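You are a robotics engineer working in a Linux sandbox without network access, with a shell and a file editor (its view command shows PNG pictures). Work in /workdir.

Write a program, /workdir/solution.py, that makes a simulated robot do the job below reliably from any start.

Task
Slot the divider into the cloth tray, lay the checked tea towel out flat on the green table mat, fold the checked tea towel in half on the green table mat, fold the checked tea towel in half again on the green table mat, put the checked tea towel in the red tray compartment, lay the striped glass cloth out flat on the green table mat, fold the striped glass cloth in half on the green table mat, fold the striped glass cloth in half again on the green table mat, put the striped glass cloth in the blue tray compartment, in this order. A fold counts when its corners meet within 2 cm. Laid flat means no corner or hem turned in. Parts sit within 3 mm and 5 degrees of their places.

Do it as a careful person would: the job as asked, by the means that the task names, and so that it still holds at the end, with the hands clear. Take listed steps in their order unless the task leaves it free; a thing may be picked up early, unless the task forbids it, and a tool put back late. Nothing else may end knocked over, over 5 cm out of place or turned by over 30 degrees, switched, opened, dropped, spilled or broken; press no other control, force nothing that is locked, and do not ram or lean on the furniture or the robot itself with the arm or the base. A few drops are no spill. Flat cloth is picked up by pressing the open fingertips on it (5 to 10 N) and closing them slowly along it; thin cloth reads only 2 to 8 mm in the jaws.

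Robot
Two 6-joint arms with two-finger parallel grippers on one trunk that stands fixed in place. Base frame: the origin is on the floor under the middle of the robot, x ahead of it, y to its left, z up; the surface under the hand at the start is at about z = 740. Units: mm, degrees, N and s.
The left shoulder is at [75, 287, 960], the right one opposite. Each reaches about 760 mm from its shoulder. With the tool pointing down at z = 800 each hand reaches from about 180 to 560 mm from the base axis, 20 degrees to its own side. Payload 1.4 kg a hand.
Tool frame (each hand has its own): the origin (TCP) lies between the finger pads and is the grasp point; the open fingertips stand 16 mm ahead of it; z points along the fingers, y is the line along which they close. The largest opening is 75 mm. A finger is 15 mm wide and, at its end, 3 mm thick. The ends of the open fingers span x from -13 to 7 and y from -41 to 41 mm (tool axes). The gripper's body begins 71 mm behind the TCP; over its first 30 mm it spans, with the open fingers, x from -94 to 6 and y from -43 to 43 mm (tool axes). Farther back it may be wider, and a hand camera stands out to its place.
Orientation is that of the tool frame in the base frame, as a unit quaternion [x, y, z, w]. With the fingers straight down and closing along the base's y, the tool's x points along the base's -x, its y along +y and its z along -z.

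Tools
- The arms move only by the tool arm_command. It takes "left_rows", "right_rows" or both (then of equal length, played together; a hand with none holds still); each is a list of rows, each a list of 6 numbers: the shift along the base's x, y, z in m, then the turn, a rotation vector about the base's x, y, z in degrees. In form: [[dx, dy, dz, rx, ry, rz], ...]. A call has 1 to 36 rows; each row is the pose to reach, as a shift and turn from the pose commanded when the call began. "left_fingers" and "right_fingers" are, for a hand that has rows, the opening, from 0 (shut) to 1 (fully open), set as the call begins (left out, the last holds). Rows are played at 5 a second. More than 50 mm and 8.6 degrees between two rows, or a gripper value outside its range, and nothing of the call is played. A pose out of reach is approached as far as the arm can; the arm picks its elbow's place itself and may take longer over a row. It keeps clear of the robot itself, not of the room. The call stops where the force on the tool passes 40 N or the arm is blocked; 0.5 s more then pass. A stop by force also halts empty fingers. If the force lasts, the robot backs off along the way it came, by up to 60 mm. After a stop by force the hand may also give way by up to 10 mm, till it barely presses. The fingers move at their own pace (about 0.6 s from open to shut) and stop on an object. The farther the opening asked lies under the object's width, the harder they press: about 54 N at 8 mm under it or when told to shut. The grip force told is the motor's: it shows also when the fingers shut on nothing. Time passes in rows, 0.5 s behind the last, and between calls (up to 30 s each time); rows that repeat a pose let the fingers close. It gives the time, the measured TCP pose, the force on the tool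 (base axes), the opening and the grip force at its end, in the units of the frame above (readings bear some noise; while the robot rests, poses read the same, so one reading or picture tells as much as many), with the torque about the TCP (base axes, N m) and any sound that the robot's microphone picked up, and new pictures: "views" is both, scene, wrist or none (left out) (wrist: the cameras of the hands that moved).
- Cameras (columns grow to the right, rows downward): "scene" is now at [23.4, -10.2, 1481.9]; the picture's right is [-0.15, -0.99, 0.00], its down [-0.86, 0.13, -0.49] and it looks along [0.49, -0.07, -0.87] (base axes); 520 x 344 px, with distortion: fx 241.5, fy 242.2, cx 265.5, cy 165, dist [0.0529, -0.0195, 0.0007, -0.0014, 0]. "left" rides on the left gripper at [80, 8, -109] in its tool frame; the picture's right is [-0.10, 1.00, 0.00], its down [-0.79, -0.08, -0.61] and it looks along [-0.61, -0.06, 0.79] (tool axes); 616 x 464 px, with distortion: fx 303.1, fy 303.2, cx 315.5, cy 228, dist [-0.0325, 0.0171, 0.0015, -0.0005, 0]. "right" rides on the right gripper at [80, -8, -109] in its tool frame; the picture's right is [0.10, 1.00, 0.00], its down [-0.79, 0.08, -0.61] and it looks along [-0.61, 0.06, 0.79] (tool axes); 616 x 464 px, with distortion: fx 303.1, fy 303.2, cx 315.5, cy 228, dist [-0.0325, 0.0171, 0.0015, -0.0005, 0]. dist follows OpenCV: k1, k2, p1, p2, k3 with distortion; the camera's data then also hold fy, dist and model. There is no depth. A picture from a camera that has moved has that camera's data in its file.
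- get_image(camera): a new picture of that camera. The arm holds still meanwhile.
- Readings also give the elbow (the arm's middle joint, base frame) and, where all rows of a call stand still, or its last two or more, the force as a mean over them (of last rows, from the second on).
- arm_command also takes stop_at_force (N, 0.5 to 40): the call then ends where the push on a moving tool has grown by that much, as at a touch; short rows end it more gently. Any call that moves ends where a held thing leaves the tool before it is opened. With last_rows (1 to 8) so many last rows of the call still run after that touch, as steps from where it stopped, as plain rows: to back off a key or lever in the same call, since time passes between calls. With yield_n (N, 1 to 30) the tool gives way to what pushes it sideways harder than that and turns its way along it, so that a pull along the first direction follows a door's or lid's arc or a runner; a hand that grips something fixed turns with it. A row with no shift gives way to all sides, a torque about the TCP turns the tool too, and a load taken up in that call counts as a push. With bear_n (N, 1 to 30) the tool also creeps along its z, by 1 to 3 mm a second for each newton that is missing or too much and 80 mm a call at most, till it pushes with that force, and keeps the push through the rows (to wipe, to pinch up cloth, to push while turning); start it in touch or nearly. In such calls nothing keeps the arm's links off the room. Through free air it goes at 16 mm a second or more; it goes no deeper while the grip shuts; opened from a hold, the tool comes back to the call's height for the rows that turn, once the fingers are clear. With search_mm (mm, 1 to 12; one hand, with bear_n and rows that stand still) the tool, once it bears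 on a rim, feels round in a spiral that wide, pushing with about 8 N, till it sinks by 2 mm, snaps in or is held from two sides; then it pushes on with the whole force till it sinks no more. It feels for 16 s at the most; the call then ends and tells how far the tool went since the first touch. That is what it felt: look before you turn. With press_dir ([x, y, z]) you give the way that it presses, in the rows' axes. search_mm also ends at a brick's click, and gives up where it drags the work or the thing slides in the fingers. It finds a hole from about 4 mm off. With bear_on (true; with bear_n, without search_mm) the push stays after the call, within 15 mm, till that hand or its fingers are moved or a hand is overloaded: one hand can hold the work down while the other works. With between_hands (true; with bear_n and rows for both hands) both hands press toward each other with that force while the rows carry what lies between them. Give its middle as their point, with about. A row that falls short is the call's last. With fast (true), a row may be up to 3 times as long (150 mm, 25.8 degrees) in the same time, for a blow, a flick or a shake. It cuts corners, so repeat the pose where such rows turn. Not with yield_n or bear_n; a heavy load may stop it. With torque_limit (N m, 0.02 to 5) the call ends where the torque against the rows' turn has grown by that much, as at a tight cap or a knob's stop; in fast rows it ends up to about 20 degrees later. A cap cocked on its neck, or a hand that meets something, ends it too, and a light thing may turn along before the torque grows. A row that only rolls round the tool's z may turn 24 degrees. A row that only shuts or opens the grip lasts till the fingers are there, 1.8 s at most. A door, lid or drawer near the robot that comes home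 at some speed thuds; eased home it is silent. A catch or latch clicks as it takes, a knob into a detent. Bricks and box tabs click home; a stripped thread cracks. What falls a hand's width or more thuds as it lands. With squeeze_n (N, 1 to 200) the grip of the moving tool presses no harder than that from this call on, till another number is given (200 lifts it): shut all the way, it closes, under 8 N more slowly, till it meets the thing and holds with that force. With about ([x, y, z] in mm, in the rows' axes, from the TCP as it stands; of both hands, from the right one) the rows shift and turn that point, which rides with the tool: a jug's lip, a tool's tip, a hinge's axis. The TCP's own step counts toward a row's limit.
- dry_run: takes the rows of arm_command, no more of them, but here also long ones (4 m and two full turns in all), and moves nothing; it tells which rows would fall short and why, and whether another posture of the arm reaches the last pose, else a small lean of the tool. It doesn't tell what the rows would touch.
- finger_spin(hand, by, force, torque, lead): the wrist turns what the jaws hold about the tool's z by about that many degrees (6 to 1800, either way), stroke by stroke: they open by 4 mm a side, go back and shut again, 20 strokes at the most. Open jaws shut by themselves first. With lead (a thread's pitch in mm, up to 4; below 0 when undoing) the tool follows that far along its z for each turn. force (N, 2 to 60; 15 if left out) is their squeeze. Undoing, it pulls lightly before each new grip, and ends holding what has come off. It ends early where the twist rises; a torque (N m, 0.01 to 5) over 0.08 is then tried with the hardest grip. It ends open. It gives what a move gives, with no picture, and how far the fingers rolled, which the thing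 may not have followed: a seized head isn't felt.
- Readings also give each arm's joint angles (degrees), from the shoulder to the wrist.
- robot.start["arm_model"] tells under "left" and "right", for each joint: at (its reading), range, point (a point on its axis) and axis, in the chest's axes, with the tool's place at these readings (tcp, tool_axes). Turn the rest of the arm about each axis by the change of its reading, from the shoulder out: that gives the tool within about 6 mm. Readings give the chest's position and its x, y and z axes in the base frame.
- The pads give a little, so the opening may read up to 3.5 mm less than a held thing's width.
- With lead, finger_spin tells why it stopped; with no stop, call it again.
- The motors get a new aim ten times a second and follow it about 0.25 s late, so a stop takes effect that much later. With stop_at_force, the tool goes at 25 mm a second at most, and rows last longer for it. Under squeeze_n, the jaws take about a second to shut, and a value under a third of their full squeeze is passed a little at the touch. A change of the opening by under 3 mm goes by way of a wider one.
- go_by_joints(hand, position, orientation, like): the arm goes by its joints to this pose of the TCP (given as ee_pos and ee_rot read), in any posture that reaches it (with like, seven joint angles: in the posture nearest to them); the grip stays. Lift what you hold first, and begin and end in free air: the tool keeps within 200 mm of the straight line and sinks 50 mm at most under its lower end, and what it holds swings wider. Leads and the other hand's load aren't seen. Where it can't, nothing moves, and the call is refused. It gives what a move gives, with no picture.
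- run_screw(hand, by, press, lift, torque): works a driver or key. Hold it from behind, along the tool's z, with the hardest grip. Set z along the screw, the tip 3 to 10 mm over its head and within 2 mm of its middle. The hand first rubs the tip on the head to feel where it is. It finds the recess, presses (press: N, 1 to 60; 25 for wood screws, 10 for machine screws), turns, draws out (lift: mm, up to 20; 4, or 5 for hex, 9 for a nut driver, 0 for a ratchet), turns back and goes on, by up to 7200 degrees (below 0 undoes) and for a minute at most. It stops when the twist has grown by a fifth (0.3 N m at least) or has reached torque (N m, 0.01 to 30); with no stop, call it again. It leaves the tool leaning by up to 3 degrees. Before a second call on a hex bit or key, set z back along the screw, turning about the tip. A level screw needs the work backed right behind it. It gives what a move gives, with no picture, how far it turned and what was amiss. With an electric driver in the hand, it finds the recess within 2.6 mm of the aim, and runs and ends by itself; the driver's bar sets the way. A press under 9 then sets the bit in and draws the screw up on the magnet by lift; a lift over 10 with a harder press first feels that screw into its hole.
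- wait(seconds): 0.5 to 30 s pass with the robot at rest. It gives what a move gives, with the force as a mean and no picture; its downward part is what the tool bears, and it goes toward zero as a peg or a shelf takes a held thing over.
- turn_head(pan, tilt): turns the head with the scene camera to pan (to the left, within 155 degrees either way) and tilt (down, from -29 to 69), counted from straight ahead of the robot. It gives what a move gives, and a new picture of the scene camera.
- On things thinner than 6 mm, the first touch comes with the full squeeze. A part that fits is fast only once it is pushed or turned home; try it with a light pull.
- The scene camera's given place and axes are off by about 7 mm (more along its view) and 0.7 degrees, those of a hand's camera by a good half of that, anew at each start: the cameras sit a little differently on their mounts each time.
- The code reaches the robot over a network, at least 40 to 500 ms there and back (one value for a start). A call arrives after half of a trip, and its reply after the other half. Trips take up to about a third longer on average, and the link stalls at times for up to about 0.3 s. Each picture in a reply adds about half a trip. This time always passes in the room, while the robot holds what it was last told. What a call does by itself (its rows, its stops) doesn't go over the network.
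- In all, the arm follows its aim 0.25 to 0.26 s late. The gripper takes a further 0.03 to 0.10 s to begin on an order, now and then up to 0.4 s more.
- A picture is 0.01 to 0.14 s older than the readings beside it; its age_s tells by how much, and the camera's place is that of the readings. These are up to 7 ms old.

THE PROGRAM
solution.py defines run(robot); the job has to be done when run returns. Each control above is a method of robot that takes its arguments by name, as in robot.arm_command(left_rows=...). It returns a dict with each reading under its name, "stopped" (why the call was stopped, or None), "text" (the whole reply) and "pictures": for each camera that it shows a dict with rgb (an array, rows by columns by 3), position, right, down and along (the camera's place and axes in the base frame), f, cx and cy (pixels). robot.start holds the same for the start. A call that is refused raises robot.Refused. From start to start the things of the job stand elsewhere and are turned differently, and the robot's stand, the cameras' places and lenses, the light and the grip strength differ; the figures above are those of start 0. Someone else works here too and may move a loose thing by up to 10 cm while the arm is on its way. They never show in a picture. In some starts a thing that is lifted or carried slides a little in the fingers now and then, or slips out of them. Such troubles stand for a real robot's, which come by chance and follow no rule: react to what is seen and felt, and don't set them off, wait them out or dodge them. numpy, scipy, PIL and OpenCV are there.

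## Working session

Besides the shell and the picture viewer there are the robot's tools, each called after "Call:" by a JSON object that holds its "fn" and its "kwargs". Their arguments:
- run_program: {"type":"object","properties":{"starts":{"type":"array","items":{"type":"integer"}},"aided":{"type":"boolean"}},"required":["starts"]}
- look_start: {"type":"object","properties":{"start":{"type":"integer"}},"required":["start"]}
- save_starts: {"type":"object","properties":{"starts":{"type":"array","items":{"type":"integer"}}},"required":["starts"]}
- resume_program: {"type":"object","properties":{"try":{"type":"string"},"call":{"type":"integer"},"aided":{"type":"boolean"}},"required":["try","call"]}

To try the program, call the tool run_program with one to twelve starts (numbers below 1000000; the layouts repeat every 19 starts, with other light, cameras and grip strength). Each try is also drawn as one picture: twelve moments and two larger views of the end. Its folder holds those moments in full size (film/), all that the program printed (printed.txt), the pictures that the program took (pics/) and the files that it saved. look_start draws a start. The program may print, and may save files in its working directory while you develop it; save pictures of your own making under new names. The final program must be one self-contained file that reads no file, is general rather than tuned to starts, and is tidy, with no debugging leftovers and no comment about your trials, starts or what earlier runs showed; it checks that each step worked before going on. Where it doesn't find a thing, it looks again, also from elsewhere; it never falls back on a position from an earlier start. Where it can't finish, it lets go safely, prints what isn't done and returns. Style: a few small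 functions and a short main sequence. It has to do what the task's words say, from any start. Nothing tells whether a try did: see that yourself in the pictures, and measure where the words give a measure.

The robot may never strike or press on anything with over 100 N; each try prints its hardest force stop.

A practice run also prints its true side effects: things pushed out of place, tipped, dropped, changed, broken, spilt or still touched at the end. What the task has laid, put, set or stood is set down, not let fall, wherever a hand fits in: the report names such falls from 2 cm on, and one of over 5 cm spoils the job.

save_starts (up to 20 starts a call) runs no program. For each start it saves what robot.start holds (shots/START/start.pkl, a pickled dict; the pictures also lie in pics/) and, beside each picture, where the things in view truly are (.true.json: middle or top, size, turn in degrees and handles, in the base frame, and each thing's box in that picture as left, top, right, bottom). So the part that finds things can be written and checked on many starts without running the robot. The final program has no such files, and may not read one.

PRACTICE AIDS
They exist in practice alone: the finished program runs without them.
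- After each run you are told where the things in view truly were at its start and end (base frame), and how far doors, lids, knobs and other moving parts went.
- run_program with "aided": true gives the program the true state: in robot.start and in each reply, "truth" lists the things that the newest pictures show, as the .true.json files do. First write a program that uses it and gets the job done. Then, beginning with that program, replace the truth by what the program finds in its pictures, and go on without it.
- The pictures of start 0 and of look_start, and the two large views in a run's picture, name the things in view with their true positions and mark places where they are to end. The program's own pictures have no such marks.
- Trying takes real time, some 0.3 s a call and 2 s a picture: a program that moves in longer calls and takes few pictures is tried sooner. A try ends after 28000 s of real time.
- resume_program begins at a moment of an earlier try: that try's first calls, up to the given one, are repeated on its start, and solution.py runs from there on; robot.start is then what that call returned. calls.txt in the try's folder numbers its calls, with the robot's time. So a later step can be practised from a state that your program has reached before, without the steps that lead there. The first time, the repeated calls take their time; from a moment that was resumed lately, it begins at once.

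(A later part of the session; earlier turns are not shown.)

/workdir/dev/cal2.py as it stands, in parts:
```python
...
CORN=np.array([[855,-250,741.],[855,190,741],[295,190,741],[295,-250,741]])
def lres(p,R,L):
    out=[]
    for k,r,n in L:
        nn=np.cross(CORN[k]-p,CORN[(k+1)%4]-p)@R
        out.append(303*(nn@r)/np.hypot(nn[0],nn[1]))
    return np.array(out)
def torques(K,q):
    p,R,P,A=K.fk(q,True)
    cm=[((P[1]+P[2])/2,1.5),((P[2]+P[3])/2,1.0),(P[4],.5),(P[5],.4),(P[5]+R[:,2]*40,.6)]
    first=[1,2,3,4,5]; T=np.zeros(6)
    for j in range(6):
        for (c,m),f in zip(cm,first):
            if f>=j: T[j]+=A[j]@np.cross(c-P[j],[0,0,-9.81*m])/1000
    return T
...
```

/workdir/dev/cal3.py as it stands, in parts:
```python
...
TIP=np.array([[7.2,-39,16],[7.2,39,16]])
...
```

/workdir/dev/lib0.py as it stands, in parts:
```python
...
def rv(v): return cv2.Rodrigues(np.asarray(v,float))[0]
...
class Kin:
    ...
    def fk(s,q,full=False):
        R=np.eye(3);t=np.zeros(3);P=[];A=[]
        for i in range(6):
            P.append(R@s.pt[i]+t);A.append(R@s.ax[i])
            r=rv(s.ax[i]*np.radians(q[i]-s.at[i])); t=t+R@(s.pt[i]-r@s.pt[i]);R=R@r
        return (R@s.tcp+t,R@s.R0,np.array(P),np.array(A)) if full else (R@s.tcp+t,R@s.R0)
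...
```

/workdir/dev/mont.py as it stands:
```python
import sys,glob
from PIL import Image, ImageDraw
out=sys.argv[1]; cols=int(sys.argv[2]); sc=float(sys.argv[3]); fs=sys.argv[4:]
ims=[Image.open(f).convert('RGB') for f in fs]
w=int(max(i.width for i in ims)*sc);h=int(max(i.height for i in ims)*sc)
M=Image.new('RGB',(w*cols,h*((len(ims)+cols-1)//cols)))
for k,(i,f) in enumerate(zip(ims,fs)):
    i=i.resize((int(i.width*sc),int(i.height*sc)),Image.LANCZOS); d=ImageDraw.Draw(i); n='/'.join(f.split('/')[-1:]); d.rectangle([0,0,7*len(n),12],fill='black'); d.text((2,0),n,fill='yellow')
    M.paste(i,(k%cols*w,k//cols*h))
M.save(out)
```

View /workdir/v.png

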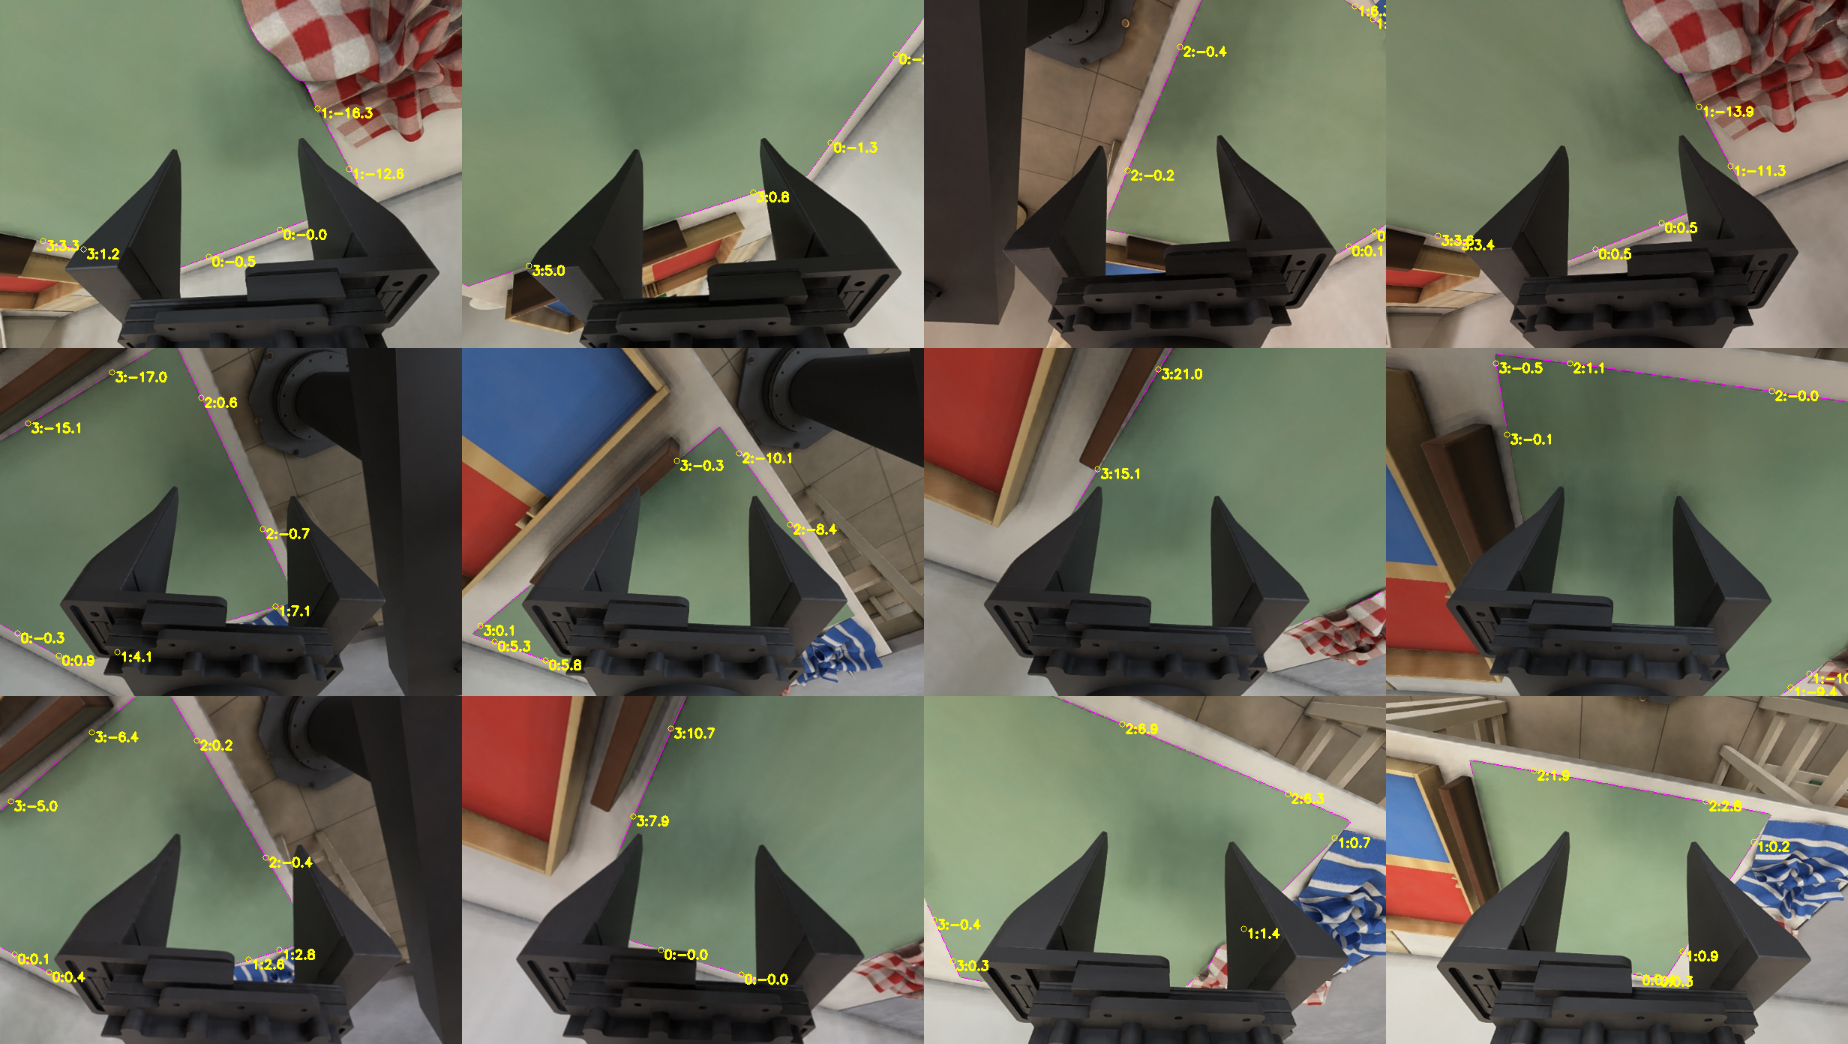

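```bash
cd /workdir/dev; cat > cal5.py <<'E'
from cal3 import *
def feats(K,d,mode):
    p,R,P,A=K.fk(d['q'],True); u=(d['p']-[420,-30,850])/200
    Jv=np.cross(A,p-P)*np.pi/180; Z=np.zeros(3); F=[]
    # columns: (dp, drot deg, prior sd)
    if 'j' in mode: F+=[(Jv[i],A[i],2) for i in range(6)]+[(Jv[i]*d['T'][i],A[i]*d['T'][i],s) for i,s in((1,.15),(2,.2),(3,.6))]
    if 'a' in mode: F+=[(Z,A[i],3) for i in (0,1,4,5)]+[(Z,A[i]*d['T'][i],s) for i,s in((1,.15),(2,.2),(3,.6))]
    if 'p' in mode: F+=[(e,Z,5) for e in np.eye(3)]
    if 'l' in mode: F+=[(e*v,Z,2) for e in np.eye(3) for v in u]
    if 't' in mode: F+=[(Z,e,3) for e in R.T]+[(e,Z,3) for e in R.T]
    if 'b' in mode: F+=[(Z,e,3) for e in np.eye(3)]
    if 'r' in mode: F+=[(Z,e*v,.7) for e in np.eye(3) for v in u]
    if 'f' in mode:
        b=np.cross(A[1],A[0]); F+=[(Z,b,2),(b,Z,4),(A[1],Z,4)]
    return np.array([np.r_[a,b]*s for a,b,s in F]).T
def camx(x,d):
    e=d['F']@x[6:]; R=rv(np.radians(e[3:]))@d['R']; return d['p']+e[:3]+R@(d['cp']+x[:3]),R@rv(np.radians(x[3:6]))@d['cR']
def fit2(K,D,mode):
    for d in D: d['F']=feats(K,d,mode)
    def tipr(x):
        d=D[0]; c=(TIP-d['cp']-x[:3])@(rv(np.radians(x[3:6]))@d['cR']); return ((c/c[:,2:]-d['tr'])[:,:2]*303).ravel()
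    f=lambda x:np.r_[np.concatenate([lres(*camx(x,d),d['L']) for d in D]),tipr(x)/.4,x[:3]/6,x[3:6]/.4,x[6:]]
    r=least_squares(f,np.zeros(6+D[0]['F'].shape[1]))
    ev=r.cost+.5*np.linalg.slogdet(r.jac.T@r.jac)[1]
    return r.x,ev
if __name__=='__main__':
  for mode in sys.argv[1:]:
    out=[];ev=[]
    for (st,h),(K,D) in DATA.items():
        x,e=fit2(K,D,mode); ev.append(e)
        out.append(np.sqrt(np.mean(np.concatenate([lres(*camx(x,d),d['L']) for d in D])**2)))
    print(mode,np.round(out,2).tolist(),np.round(ev),round(sum(ev)))
E
python3 - <<'E'
s=open('cal2.py').read()
a=s.index('def lres'); b=s.index('def torques')
s=s[:a]+'''def lres(p,R,L):
    if not L: return np.zeros(0)
    k=np.array([l[0] for l in L]); r=np.array([l[1] for l in L])
    nn=np.cross(CORN[k]-p,CORN[(k+1)%4]-p)@R
    return 303*(nn*r).sum(1)/np.hypot(nn[:,0],nn[:,1])
'''+s[b:]
open('cal2.py','w').write(s)
E
export OMP_NUM_THREADS=1 OPENBLAS_NUM_THREADS=1; time python3 cal5.py j jp ap tp bp tbp apl jt ja jap jtbp  japf jatbplr
```

```text
j [0.94, 1.32, 2.5, 1.71, 2.24, 4.58, 1.05, 1.16] [ 74. 106. 275. 145. 228. 883.  87.  99.] 1897
jp [0.8, 0.71, 0.43, 0.61, 0.6, 2.87, 0.59, 1.0] [ 71.  66.  59.  65.  66. 415.  64.  88.] 894
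ap [1.0, 1.18, 1.96, 1.98, 1.57, 5.28, 0.97, 1.31] [  77.   85.  181.  178.  127. 1208.   80.  109.] 2045
tp [2.57, 5.03, 4.74, 3.69, 4.31, 9.72, 2.5, 1.39] [ 249.  784.  844.  503.  681. 3370.  270.  112.] 6815
bp [1.5, 2.84, 3.66, 3.4, 2.98, 9.69, 1.78, 1.69] [ 113.  273.  537.  432.  343. 3100.  156.  143.] 5097
tbp [1.28, 2.61, 3.34, 2.33, 2.76, 8.49, 1.69, 1.31] [ 100.  249.  439.  236.  300. 2517.  153.  112.] 4106
apl [0.57, 0.41, 0.84, 1.13, 0.72, 3.64, 0.42, 0.58] [ 66.  59.  88. 103.  78. 644.  64.  70.] 1172
jt [0.85, 0.83, 2.28, 1.48, 1.92, 4.16, 1.02, 0.98] [ 74.  75. 236. 124. 179. 744.  91.  86.] 1609
ja [0.88, 0.98, 1.56, 1.39, 1.32, 3.77, 0.82, 0.99] [ 80.  84. 142. 119. 113. 640.  79.  94.] 1352
jap [0.72, 0.5, 0.39, 0.55, 0.53, 2.75, 0.59, 0.83] [ 75.  64.  66.  72.  71. 405.  72.  88.] 913
jtbp [0.52, 0.33, 0.38, 0.44, 0.37, 2.49, 0.48, 0.64] [ 71.  66.  72.  72.  73. 354.  73.  78.] 859
japf [0.69, 0.43, 0.38, 0.51, 0.51, 2.52, 0.55, 0.72] [ 76.  65.  68.  72.  72. 381.  73.  85.] 892
jatbplr [0.28, 0.25, 0.25, 0.28, 0.28, 1.71, 0.27, 0.31] [ 82.  79.  84.  83.  85. 253.  84.  86.] 837
real	0m54.134s
user	0m51.733s
sys	0m0.160s
```

```bash
cd /workdir/dev; cat > cal6.py <<'E'
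from cal5 import *
for (st,h),(K,D) in DATA.items():
    x,e=fit2(K,D,'jp')
    print(st,h,'cam',x[:3],x[3:6],'dq',x[6:12]*2,'k',x[12:15]*[15,20,60],'base',x[15:18]*5)
    print('    res',np.array([np.abs(lres(*camx(x,d),d['L'])).max() for d in D]),'tcp',[(d['F']@x[6:])[:3].round(0).astype(int).tolist() for d in D[3:10]])
    if (st,h)==(2,'right'):
        for d in D: print(d['cp'],d['p'],[(l[0],round(r,1)) for l,r in zip(d['L'],lres(*camx(x,d),d['L']).tolist())])
E
python3 cal6.py
```

```text
0 left cam [-2.5  0.4  3.7] [-0.5 -0.7 -0.5] dq [ 0.5 -0.6  0.4 -0.2  1.6 -1.1] k [ 4.6 -2.1 28.1] base [ 1.6 -2.4  0.3]
    res [1.4 0.4 0.4 1.2 2.6 1.5 1.6 1.7 1.8 0.6 1.  1.1] tcp [[3, 0, 1], [2, -1, -1], [3, -1, 1], [2, -1, -1], [2, -1, 0], [1, -2, 0], [2, 0, 0]]
0 right cam [-4.8 -6.1  6.7] [-0.2 -0.3 -0.1] dq [ 0.9 -1.  -0.1  0.9  3.2 -3.3] k [ 4.9 10.  33.8] base [ 6.3  5.5 -0.8]
    res [1.9 0.7 1.4 1.2 0.5 0.7 1.6 1.2 1.3 0.5 0.4 1.2] tcp [[5, -2, 3], [4, -3, 0], [6, 1, 3], [5, -1, 1], [2, 1, 1], [4, 2, 2], [3, -3, 1]]
1 left cam [ 1.2 -0.1 -2.1] [-0.2 -0.2 -0.1] dq [ 0.2 -0.  -1.  -2.4  2.1 -1. ] k [ 3.1  4.3 23.4] base [-13.3  -5.2   2.2]
    res [0.6 0.6 0.5 0.8 0.4 0.9 0.7 0.6 1.  0.8 0.9 0.9] tcp [[2, -7, 3], [-2, -11, 0], [1, -9, 4], [-1, -9, 2], [-1, -4, 3], [-2, -8, 7], [1, -8, 1]]
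1 right cam [-1.2 -1.5  1.9] [ 0.2 -0.2 -0.1] dq [ 0.2 -0.4 -0.2  1.7  1.1  5.7] k [ 3.3  7.5 51.4] base [ 9.2 -2.1 -0.7]
    res [1.4 0.3 1.  0.9 0.6 0.9 1.4 0.3 0.6 0.5 1.  0.9] tcp [[-1, -3, 1], [4, -5, 0], [-2, -7, 1], [0, -5, 0], [-2, -1, -2], [-3, -7, -3], [2, -3, 1]]
2 left cam [-1.7 -2.3  7.3] [-0.5 -0.4 -0.1] dq [ 0.4 -0.1 -0.5 -3.4  1.4 -1.1] k [ 3.3  8.7 23.5] base [-14.1  -0.8   4.9]
    res [0.7 0.8 0.6 0.8 1.3 1.6 1.2 1.1 0.7 0.6 1.6 0.8] tcp [[0, -5, 2], [-5, -10, 0], [-1, -8, 3], [-3, -8, 2], [-1, -4, 3], [-3, -8, 6], [-1, -6, 1]]
2 right cam [ 2.9  2.1 -1.8] [-0.5 -0.9 -0. ] dq [  0.    1.4 -12.4   5.1   0.   -0.5] k [-10.1 235.2 -46.1] base [20.9 -4.7 -5.2]
    res [4.  1.8 2.2 8.3 4.3 4.  5.3 1.3 3.1 4.2 4.1 2. ] tcp [[9, -9, 0], [8, -19, -2], [5, -13, -4], [4, -17, -2], [-1, -10, -8], [1, -16, -13], [17, -7, 3]]
[  81.9   -9.  -109.8] [ 250.4 -208.1  980.4] [(2, 3.8), (2, 3.7), (3, 4.0), (3, 3.4)]
[  81.    -9.1 -110.1] [249.5 -29.2 960. ] [(1, -1.8), (1, -1.2), (2, 1.0), (2, 0.6)]
[  82.4   -7.4 -109.7] [ 279.8 -119.3  900.1] [(0, -1.3), (0, 0.2), (1, 2.2), (1, 0.9), (2, 2.1), (2, 0.7), (3, -1.8), (3, -1.7)]
[  81.9   -8.  -109.7] [ 330.8 -240.9  860.7] [(0, 5.1), (0, 5.8), (2, -8.3), (2, -6.5), (3, 0.7), (3, -0.7)]
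[  81.4   -9.3 -109.6] [329.3  22.1 842.2] [(0, 0.7), (0, 1.7), (1, 4.2), (1, 4.3), (2, -1.5), (2, -2.5), (3, -3.5), (3, -1.2)]
[  81.9   -6.6 -109.8] [ 419.9 -159.8  878.5] [(1, -0.7), (1, -1.7), (2, 0.6), (2, 1.4), (3, 4.0), (3, 3.6)]
[  81.6   -8.5 -109.7] [450.9 -40.1 833.5] [(0, -1.0), (0, 0.1), (1, 5.0), (1, 5.3), (2, -2.6), (2, -0.6)]
[  82.    -8.2 -109.6] [ 561.2 -201.3  832.2] [(3, -0.7), (3, -1.3)]
[  81.8   -7.2 -110. ] [560.3 -58.3 832. ] [(0, -3.1), (0, -1.5), (2, -2.4), (2, -1.7)]
[  81.6   -9.3 -109.6] [ 349.7 -159.1  785.4] [(1, -4.2), (1, -3.7), (2, 3.9), (2, 3.5), (3, 0.7), (3, 0.8)]
[  81.2   -6.3 -109.6] [ 399.6 -210.4  957.2] [(2, 4.1), (2, 3.1)]
[  81.7   -8.5 -109.7] [ 330.2 -160.6 1059.5] [(0, -2.0), (0, -1.1), (1, -0.7), (1, -0.3), (2, -0.6), (2, 0.0), (3, -0.7), (3, -1.2)]
3 left cam [ 8.   0.4 -7.5] [-0.2 -0.5 -0.1] dq [ 0.3 -0.1 -0.7 -0.9  1.6  0.1] k [ 3.   7.6 28.4] base [-5.2 -1.7  2.4]
    res [0.7 0.7 1.7 1.  0.9 1.6 0.9 1.  0.6 0.5 1.4 0.7] tcp [[1, -2, 3], [-1, -4, 0], [0, -3, 3], [-1, -3, 1], [-1, -2, 1], [-2, -2, 2], [1, -2, 1]]
3 right cam [2.3 1.4 0. ] [ 0.4 -0.9 -0.6] dq [-0.1 -1.  -0.2  0.5  0.1  0.3] k [ 6.  12.5 14.2] base [ 4.   0.5 -0.7]
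    res [1.3 0.9 1.5 1.3 1.3 2.7 2.2 1.7 1.4 1.3 1.5 1.7] tcp [[0, -1, 1], [2, -3, 0], [1, -2, 0], [1, -2, 0], [0, -1, -1], [1, -3, -2], [1, -1, 1]]
```

```bash
cd /workdir/dev; cat > cal7.py <<'E'
from cal5 import *
for key in [(2,'right'),(3,'right'),(0,'left')]:
    K,D=DATA[key]; n=len(D)
    for i,d in enumerate(D):
        F=feats(K,d,'jp'); E=np.zeros((6,6*n)); E[:,6*i:6*i+6]=F[:,:6]/2*.4; d['F']=np.c_[F,E]
    def tipr(x):
        d=D[0]; c=(TIP-d['cp']-x[:3])@(rv(np.radians(x[3:6]))@d['cR']); return ((c/c[:,2:]-d['tr'])[:,:2]*303).ravel()
    f=lambda x:np.r_[np.concatenate([lres(*camx(x,d),d['L']) for d in D])/.3,tipr(x)/.4,x[:3]/6,x[3:6]/.4,x[6:]]
    x=least_squares(f,np.zeros(6+D[0]['F'].shape[1])).x
    print(key,'cam',x[:3],x[3:6],'dq',x[6:12]*2,'k',x[12:15]*[15,20,60],'base',x[15:18]*5)
    for i,d in enumerate(D): print(d['q'],(x[18+6*i:24+6*i]*4).round(0),np.abs(lres(*camx(x,d),d['L'])).max().round(1),(d['F']@x[6:]))
E
python3 cal7.py; cd ..; python3 dev/mont.py v.png 4 0.6 $(ls runs/004_start2/pics/*right.png | tail -n 12)
```

```text
(2, 'right') cam [ 1.5  3.4 -2.9] [-0.1 -0.2  0.1] dq [-0.6  1.2 -2.8  5.5  0.1 -1.2] k [-1.3 17.8 46.2] base [15.7  0.2 -3.2]
[ 24.2  -3.7 108.1  75.5  89.3   4.9] [-0. -0. -0. -0. -2.  1.] 0.1 [ 3.6 -8.1  4.2 -1.8  4.4  0.5]
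[49.1 18.4 87.5 73.5 89.8 49.1] [-1.  2.  2.  2.  2. -0.] 0.0 [  8.7 -16.3  -1.3  -4.3   3.3   0.6]
[ 42.1  14.3 106.9  58.8  90.  -18. ] [-1.  3.  1. -0.  3. -2.] 0.1 [  8.8 -13.8   0.8  -3.7   3.6   0.7]
[ 16.7  15.  115.6  49.1  90.2 -28.2] [ 0. -2.  1.  1. -1.  1.] 0.1 [ 3.6 -7.   2.3 -1.4  4.6  0.6]
[46.5 45.6 72.5 61.6 89.9 36.2] [-0.  1.  2.  3.  3. -1.] 0.0 [  7.9 -17.6  -1.6  -4.1   3.4   0.7]
[ 27.1  32.3  86.2  61.6  90.1 -62.9] [ 1.  3. -0. -1. -1.  1.] 0.1 [ 5.2 -9.5 -2.2 -2.2  4.3  0.6]
[34.1 64.2 39.6 75.4 89.9 -5.8] [-2. -1.  2.  4.  2. -0.] 0.2 [  3.7 -17.8  -0.4  -3.2   4.1   0.5]
[ 12.8  65.8  36.2  68.6  90.5 -17.1] [-0. -0. -0. -0. -1.  2.] 0.0 [ -1.1 -10.   -3.7  -1.3   4.7   0.4]
[ 29.5  69.   31.1  64.6  90.7 -50.5] [ 3.  0.  2.  4. -4.  0.] 0.0 [ -1.5 -12.5  -9.2  -2.8   4.9   0.9]
[ 23.   33.8 107.6  39.6  90.2  22.8] [ -1.  -6. -12.  -7.  -0.  -2.] 0.1 [18.5 -4.4  6.8 -0.9  1.9  0.7]
[ 21.9  17.6  89.4  73.3  89.9 -88. ] [ 0. -0. -1. -1.  0. -1.] 0.0 [ 4.7 -8.4 -0.4 -1.8  4.2  0.7]
[27.6  8.7 75.9 83.7 90.  -2.2] [ 1.  2.  1. -1. -0.  2.] 0.1 [  2.6 -10.6  -2.6  -2.6   4.4   0.5]
(3, 'right') cam [ 1.3  1.4 -1.3] [ 0.4 -0.3 -0.5] dq [-0.2 -0.8 -0.3  0.5  0.4  0.1] k [ 5.6  3.4 -9.1] base [-0.2  2.5 -1.3]
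[ 24.4  -3.9 108.4  75.4  89.9   4.5] [-1.  0. -1. -2. -0.  1.] 0.1 [ 0.2  0.5  1.5 -0.2 -0.5 -0.4]
[49.2 18.7 87.2 73.8 90.  49. ] [-2.  2.  0. -1.  4. -2.] 0.1 [ 2.4 -1.2 -0.5 -0.6 -0.5 -0.3]
[ 42.2  14.5 106.7  58.9  90.2 -17.7] [ 1. -0.  1.  0.  1.  1.] 0.2 [-0.2 -0.4  1.  -0.5 -0.2 -0.3]
[ 16.9  15.2 115.3  49.1  90.3 -27.7] [-0. -1. -1. -0. -1.  1.] 0.0 [ 0.2  0.5  1.7 -0.3 -0.2 -0.4]
[46.5 45.8 72.2 61.9 89.9 36.3] [-0.  2.  1. -1.  4. -1.] 0.1 [ 1.7 -1.2 -1.6 -0.8 -0.3 -0.2]
[ 27.1  32.4  86.4  61.4  90.1 -62.7] [ 1. -1.  1.  2. -2. -0.] 0.0 [-1.7  0.5  1.1 -0.3  0.2 -0.1]
[34.1 65.5 37.8 76.5 90.  -6. ] [-3. -0.  0.  1.  1.  0.] 0.2 [ 1.4 -3.3 -0.  -0.6  0.1 -0.6]
[ 12.9  66.4  35.4  69.3  90.5 -17.3] [-1. -1. -1. -1. -3. -1.] 0.1 [-0.4 -0.6  0.4 -0.1  0.1 -0.3]
[ 29.6  68.9  32.6  63.9  90.8 -50.5] [ 2.  1.  0. -0. -2.  0.] 0.1 [-1.4  0.7 -2.3 -0.4  0.3 -0.1]
[ 22.8  32.6 108.7  38.6  90.   22.6] [-2. -0. -2.  1.  1. -3.] 0.1 [ 2.  -0.8  1.6 -0.5 -0.2 -0.2]
[ 22.2  17.6  89.3  73.5  90.1 -87.8] [ 4. -2.  2.  2. -0.  1.] 0.7 [-3.3  1.4  1.9 -0.4  0.1  0. ]
[27.7  8.7 76.1 83.5 90.  -2.3] [ 1. -0.  0. -0. -1.  2.] 0.1 [-1.7  0.1  1.1 -0.2 -0.1 -0.4]
(0, 'left') cam [-3.3  1.3  3.3] [-0.3 -0.3 -0.3] dq [ 0.3 -0.3 -0.3 -0.1  2.1 -1. ] k [ 4.1 -0.8 -1.9] base [-2.8 -4.2  0.2]
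[ 35.4   2.6 102.   75.   89.5  15.3] [-0. -0. -1. -1. -1.  0.] 0.1 [ 2.1 -1.1  1.4  1.3 -1.7 -1.3]
[54.7 29.8 70.9 78.9 89.8 54.7] [-1.  1.  1.  1.  1. -1.] 0.0 [ 2.3 -1.3 -1.6  1.2 -1.9 -1.3]
[ 49.   23.7  94.3  62.3  89.9 -11. ] [-0.  0.  0.  0.  1. -1.] 0.0 [ 3.  -2.3  1.   1.2 -1.9 -1.5]
[ 26.6  20.2 109.1  50.9  90.4 -18.2] [-1. -0. -0. -1.  0.  1.] 0.1 [ 3.  -0.4  2.   1.7 -1.5 -1.2]
[51.1 58.8 48.3 72.6 90.  40.9] [-1.  2.  1. -0.  2. -2.] 0.0 [ 2.  -0.9 -2.9  1.4 -1.8 -1.4]
[ 34.1  39.5  74.6  66.3  90.  -55.9] [ 0. -1. -0.  0.  1.  0.] 0.0 [ 2.3 -2.4  2.7  1.6 -1.6 -1.4]
[39.5 63.7 40.5 66.5 90.  -0.7] [-1.  0.  0. -0.  1. -0.] 0.0 [ 1.6 -1.  -0.9  1.7 -1.7 -0.9]
[ 18.9  68.1  32.4  67.5  90.4 -11.2] [ 1. -1. -0.  0. -3.  1.] 0.4 [-0.1 -2.1  1.   1.8 -1.  -0.9]
[ 34.6  66.2  39.7  50.5  91.3 -45.7] [ 2.  1.  0. -0. -0. -1.] 0.0 [-0.4 -3.7  0.4  1.9 -1.5 -0.7]
[31.  37.8 99.8 43.  90.2 30.8] [-1. -1.  0.  1.  0. -1.] 0.0 [ 1.7  0.   0.4  1.7 -1.4 -1.4]
[ 30.5  23.7  81.   75.7  90.  -79.5] [ 2.  0. -1. -1. -2.  2.] 0.1 [ 1.7 -3.9  2.9  1.4 -1.4 -1.4]
[35.6 13.1 71.1 81.  89.7  5.6] [ 1. -0.  1.  0.  1.  2.] 0.1 [ 0.7 -1.3  1.2  1.7 -1.7 -0.8]
```

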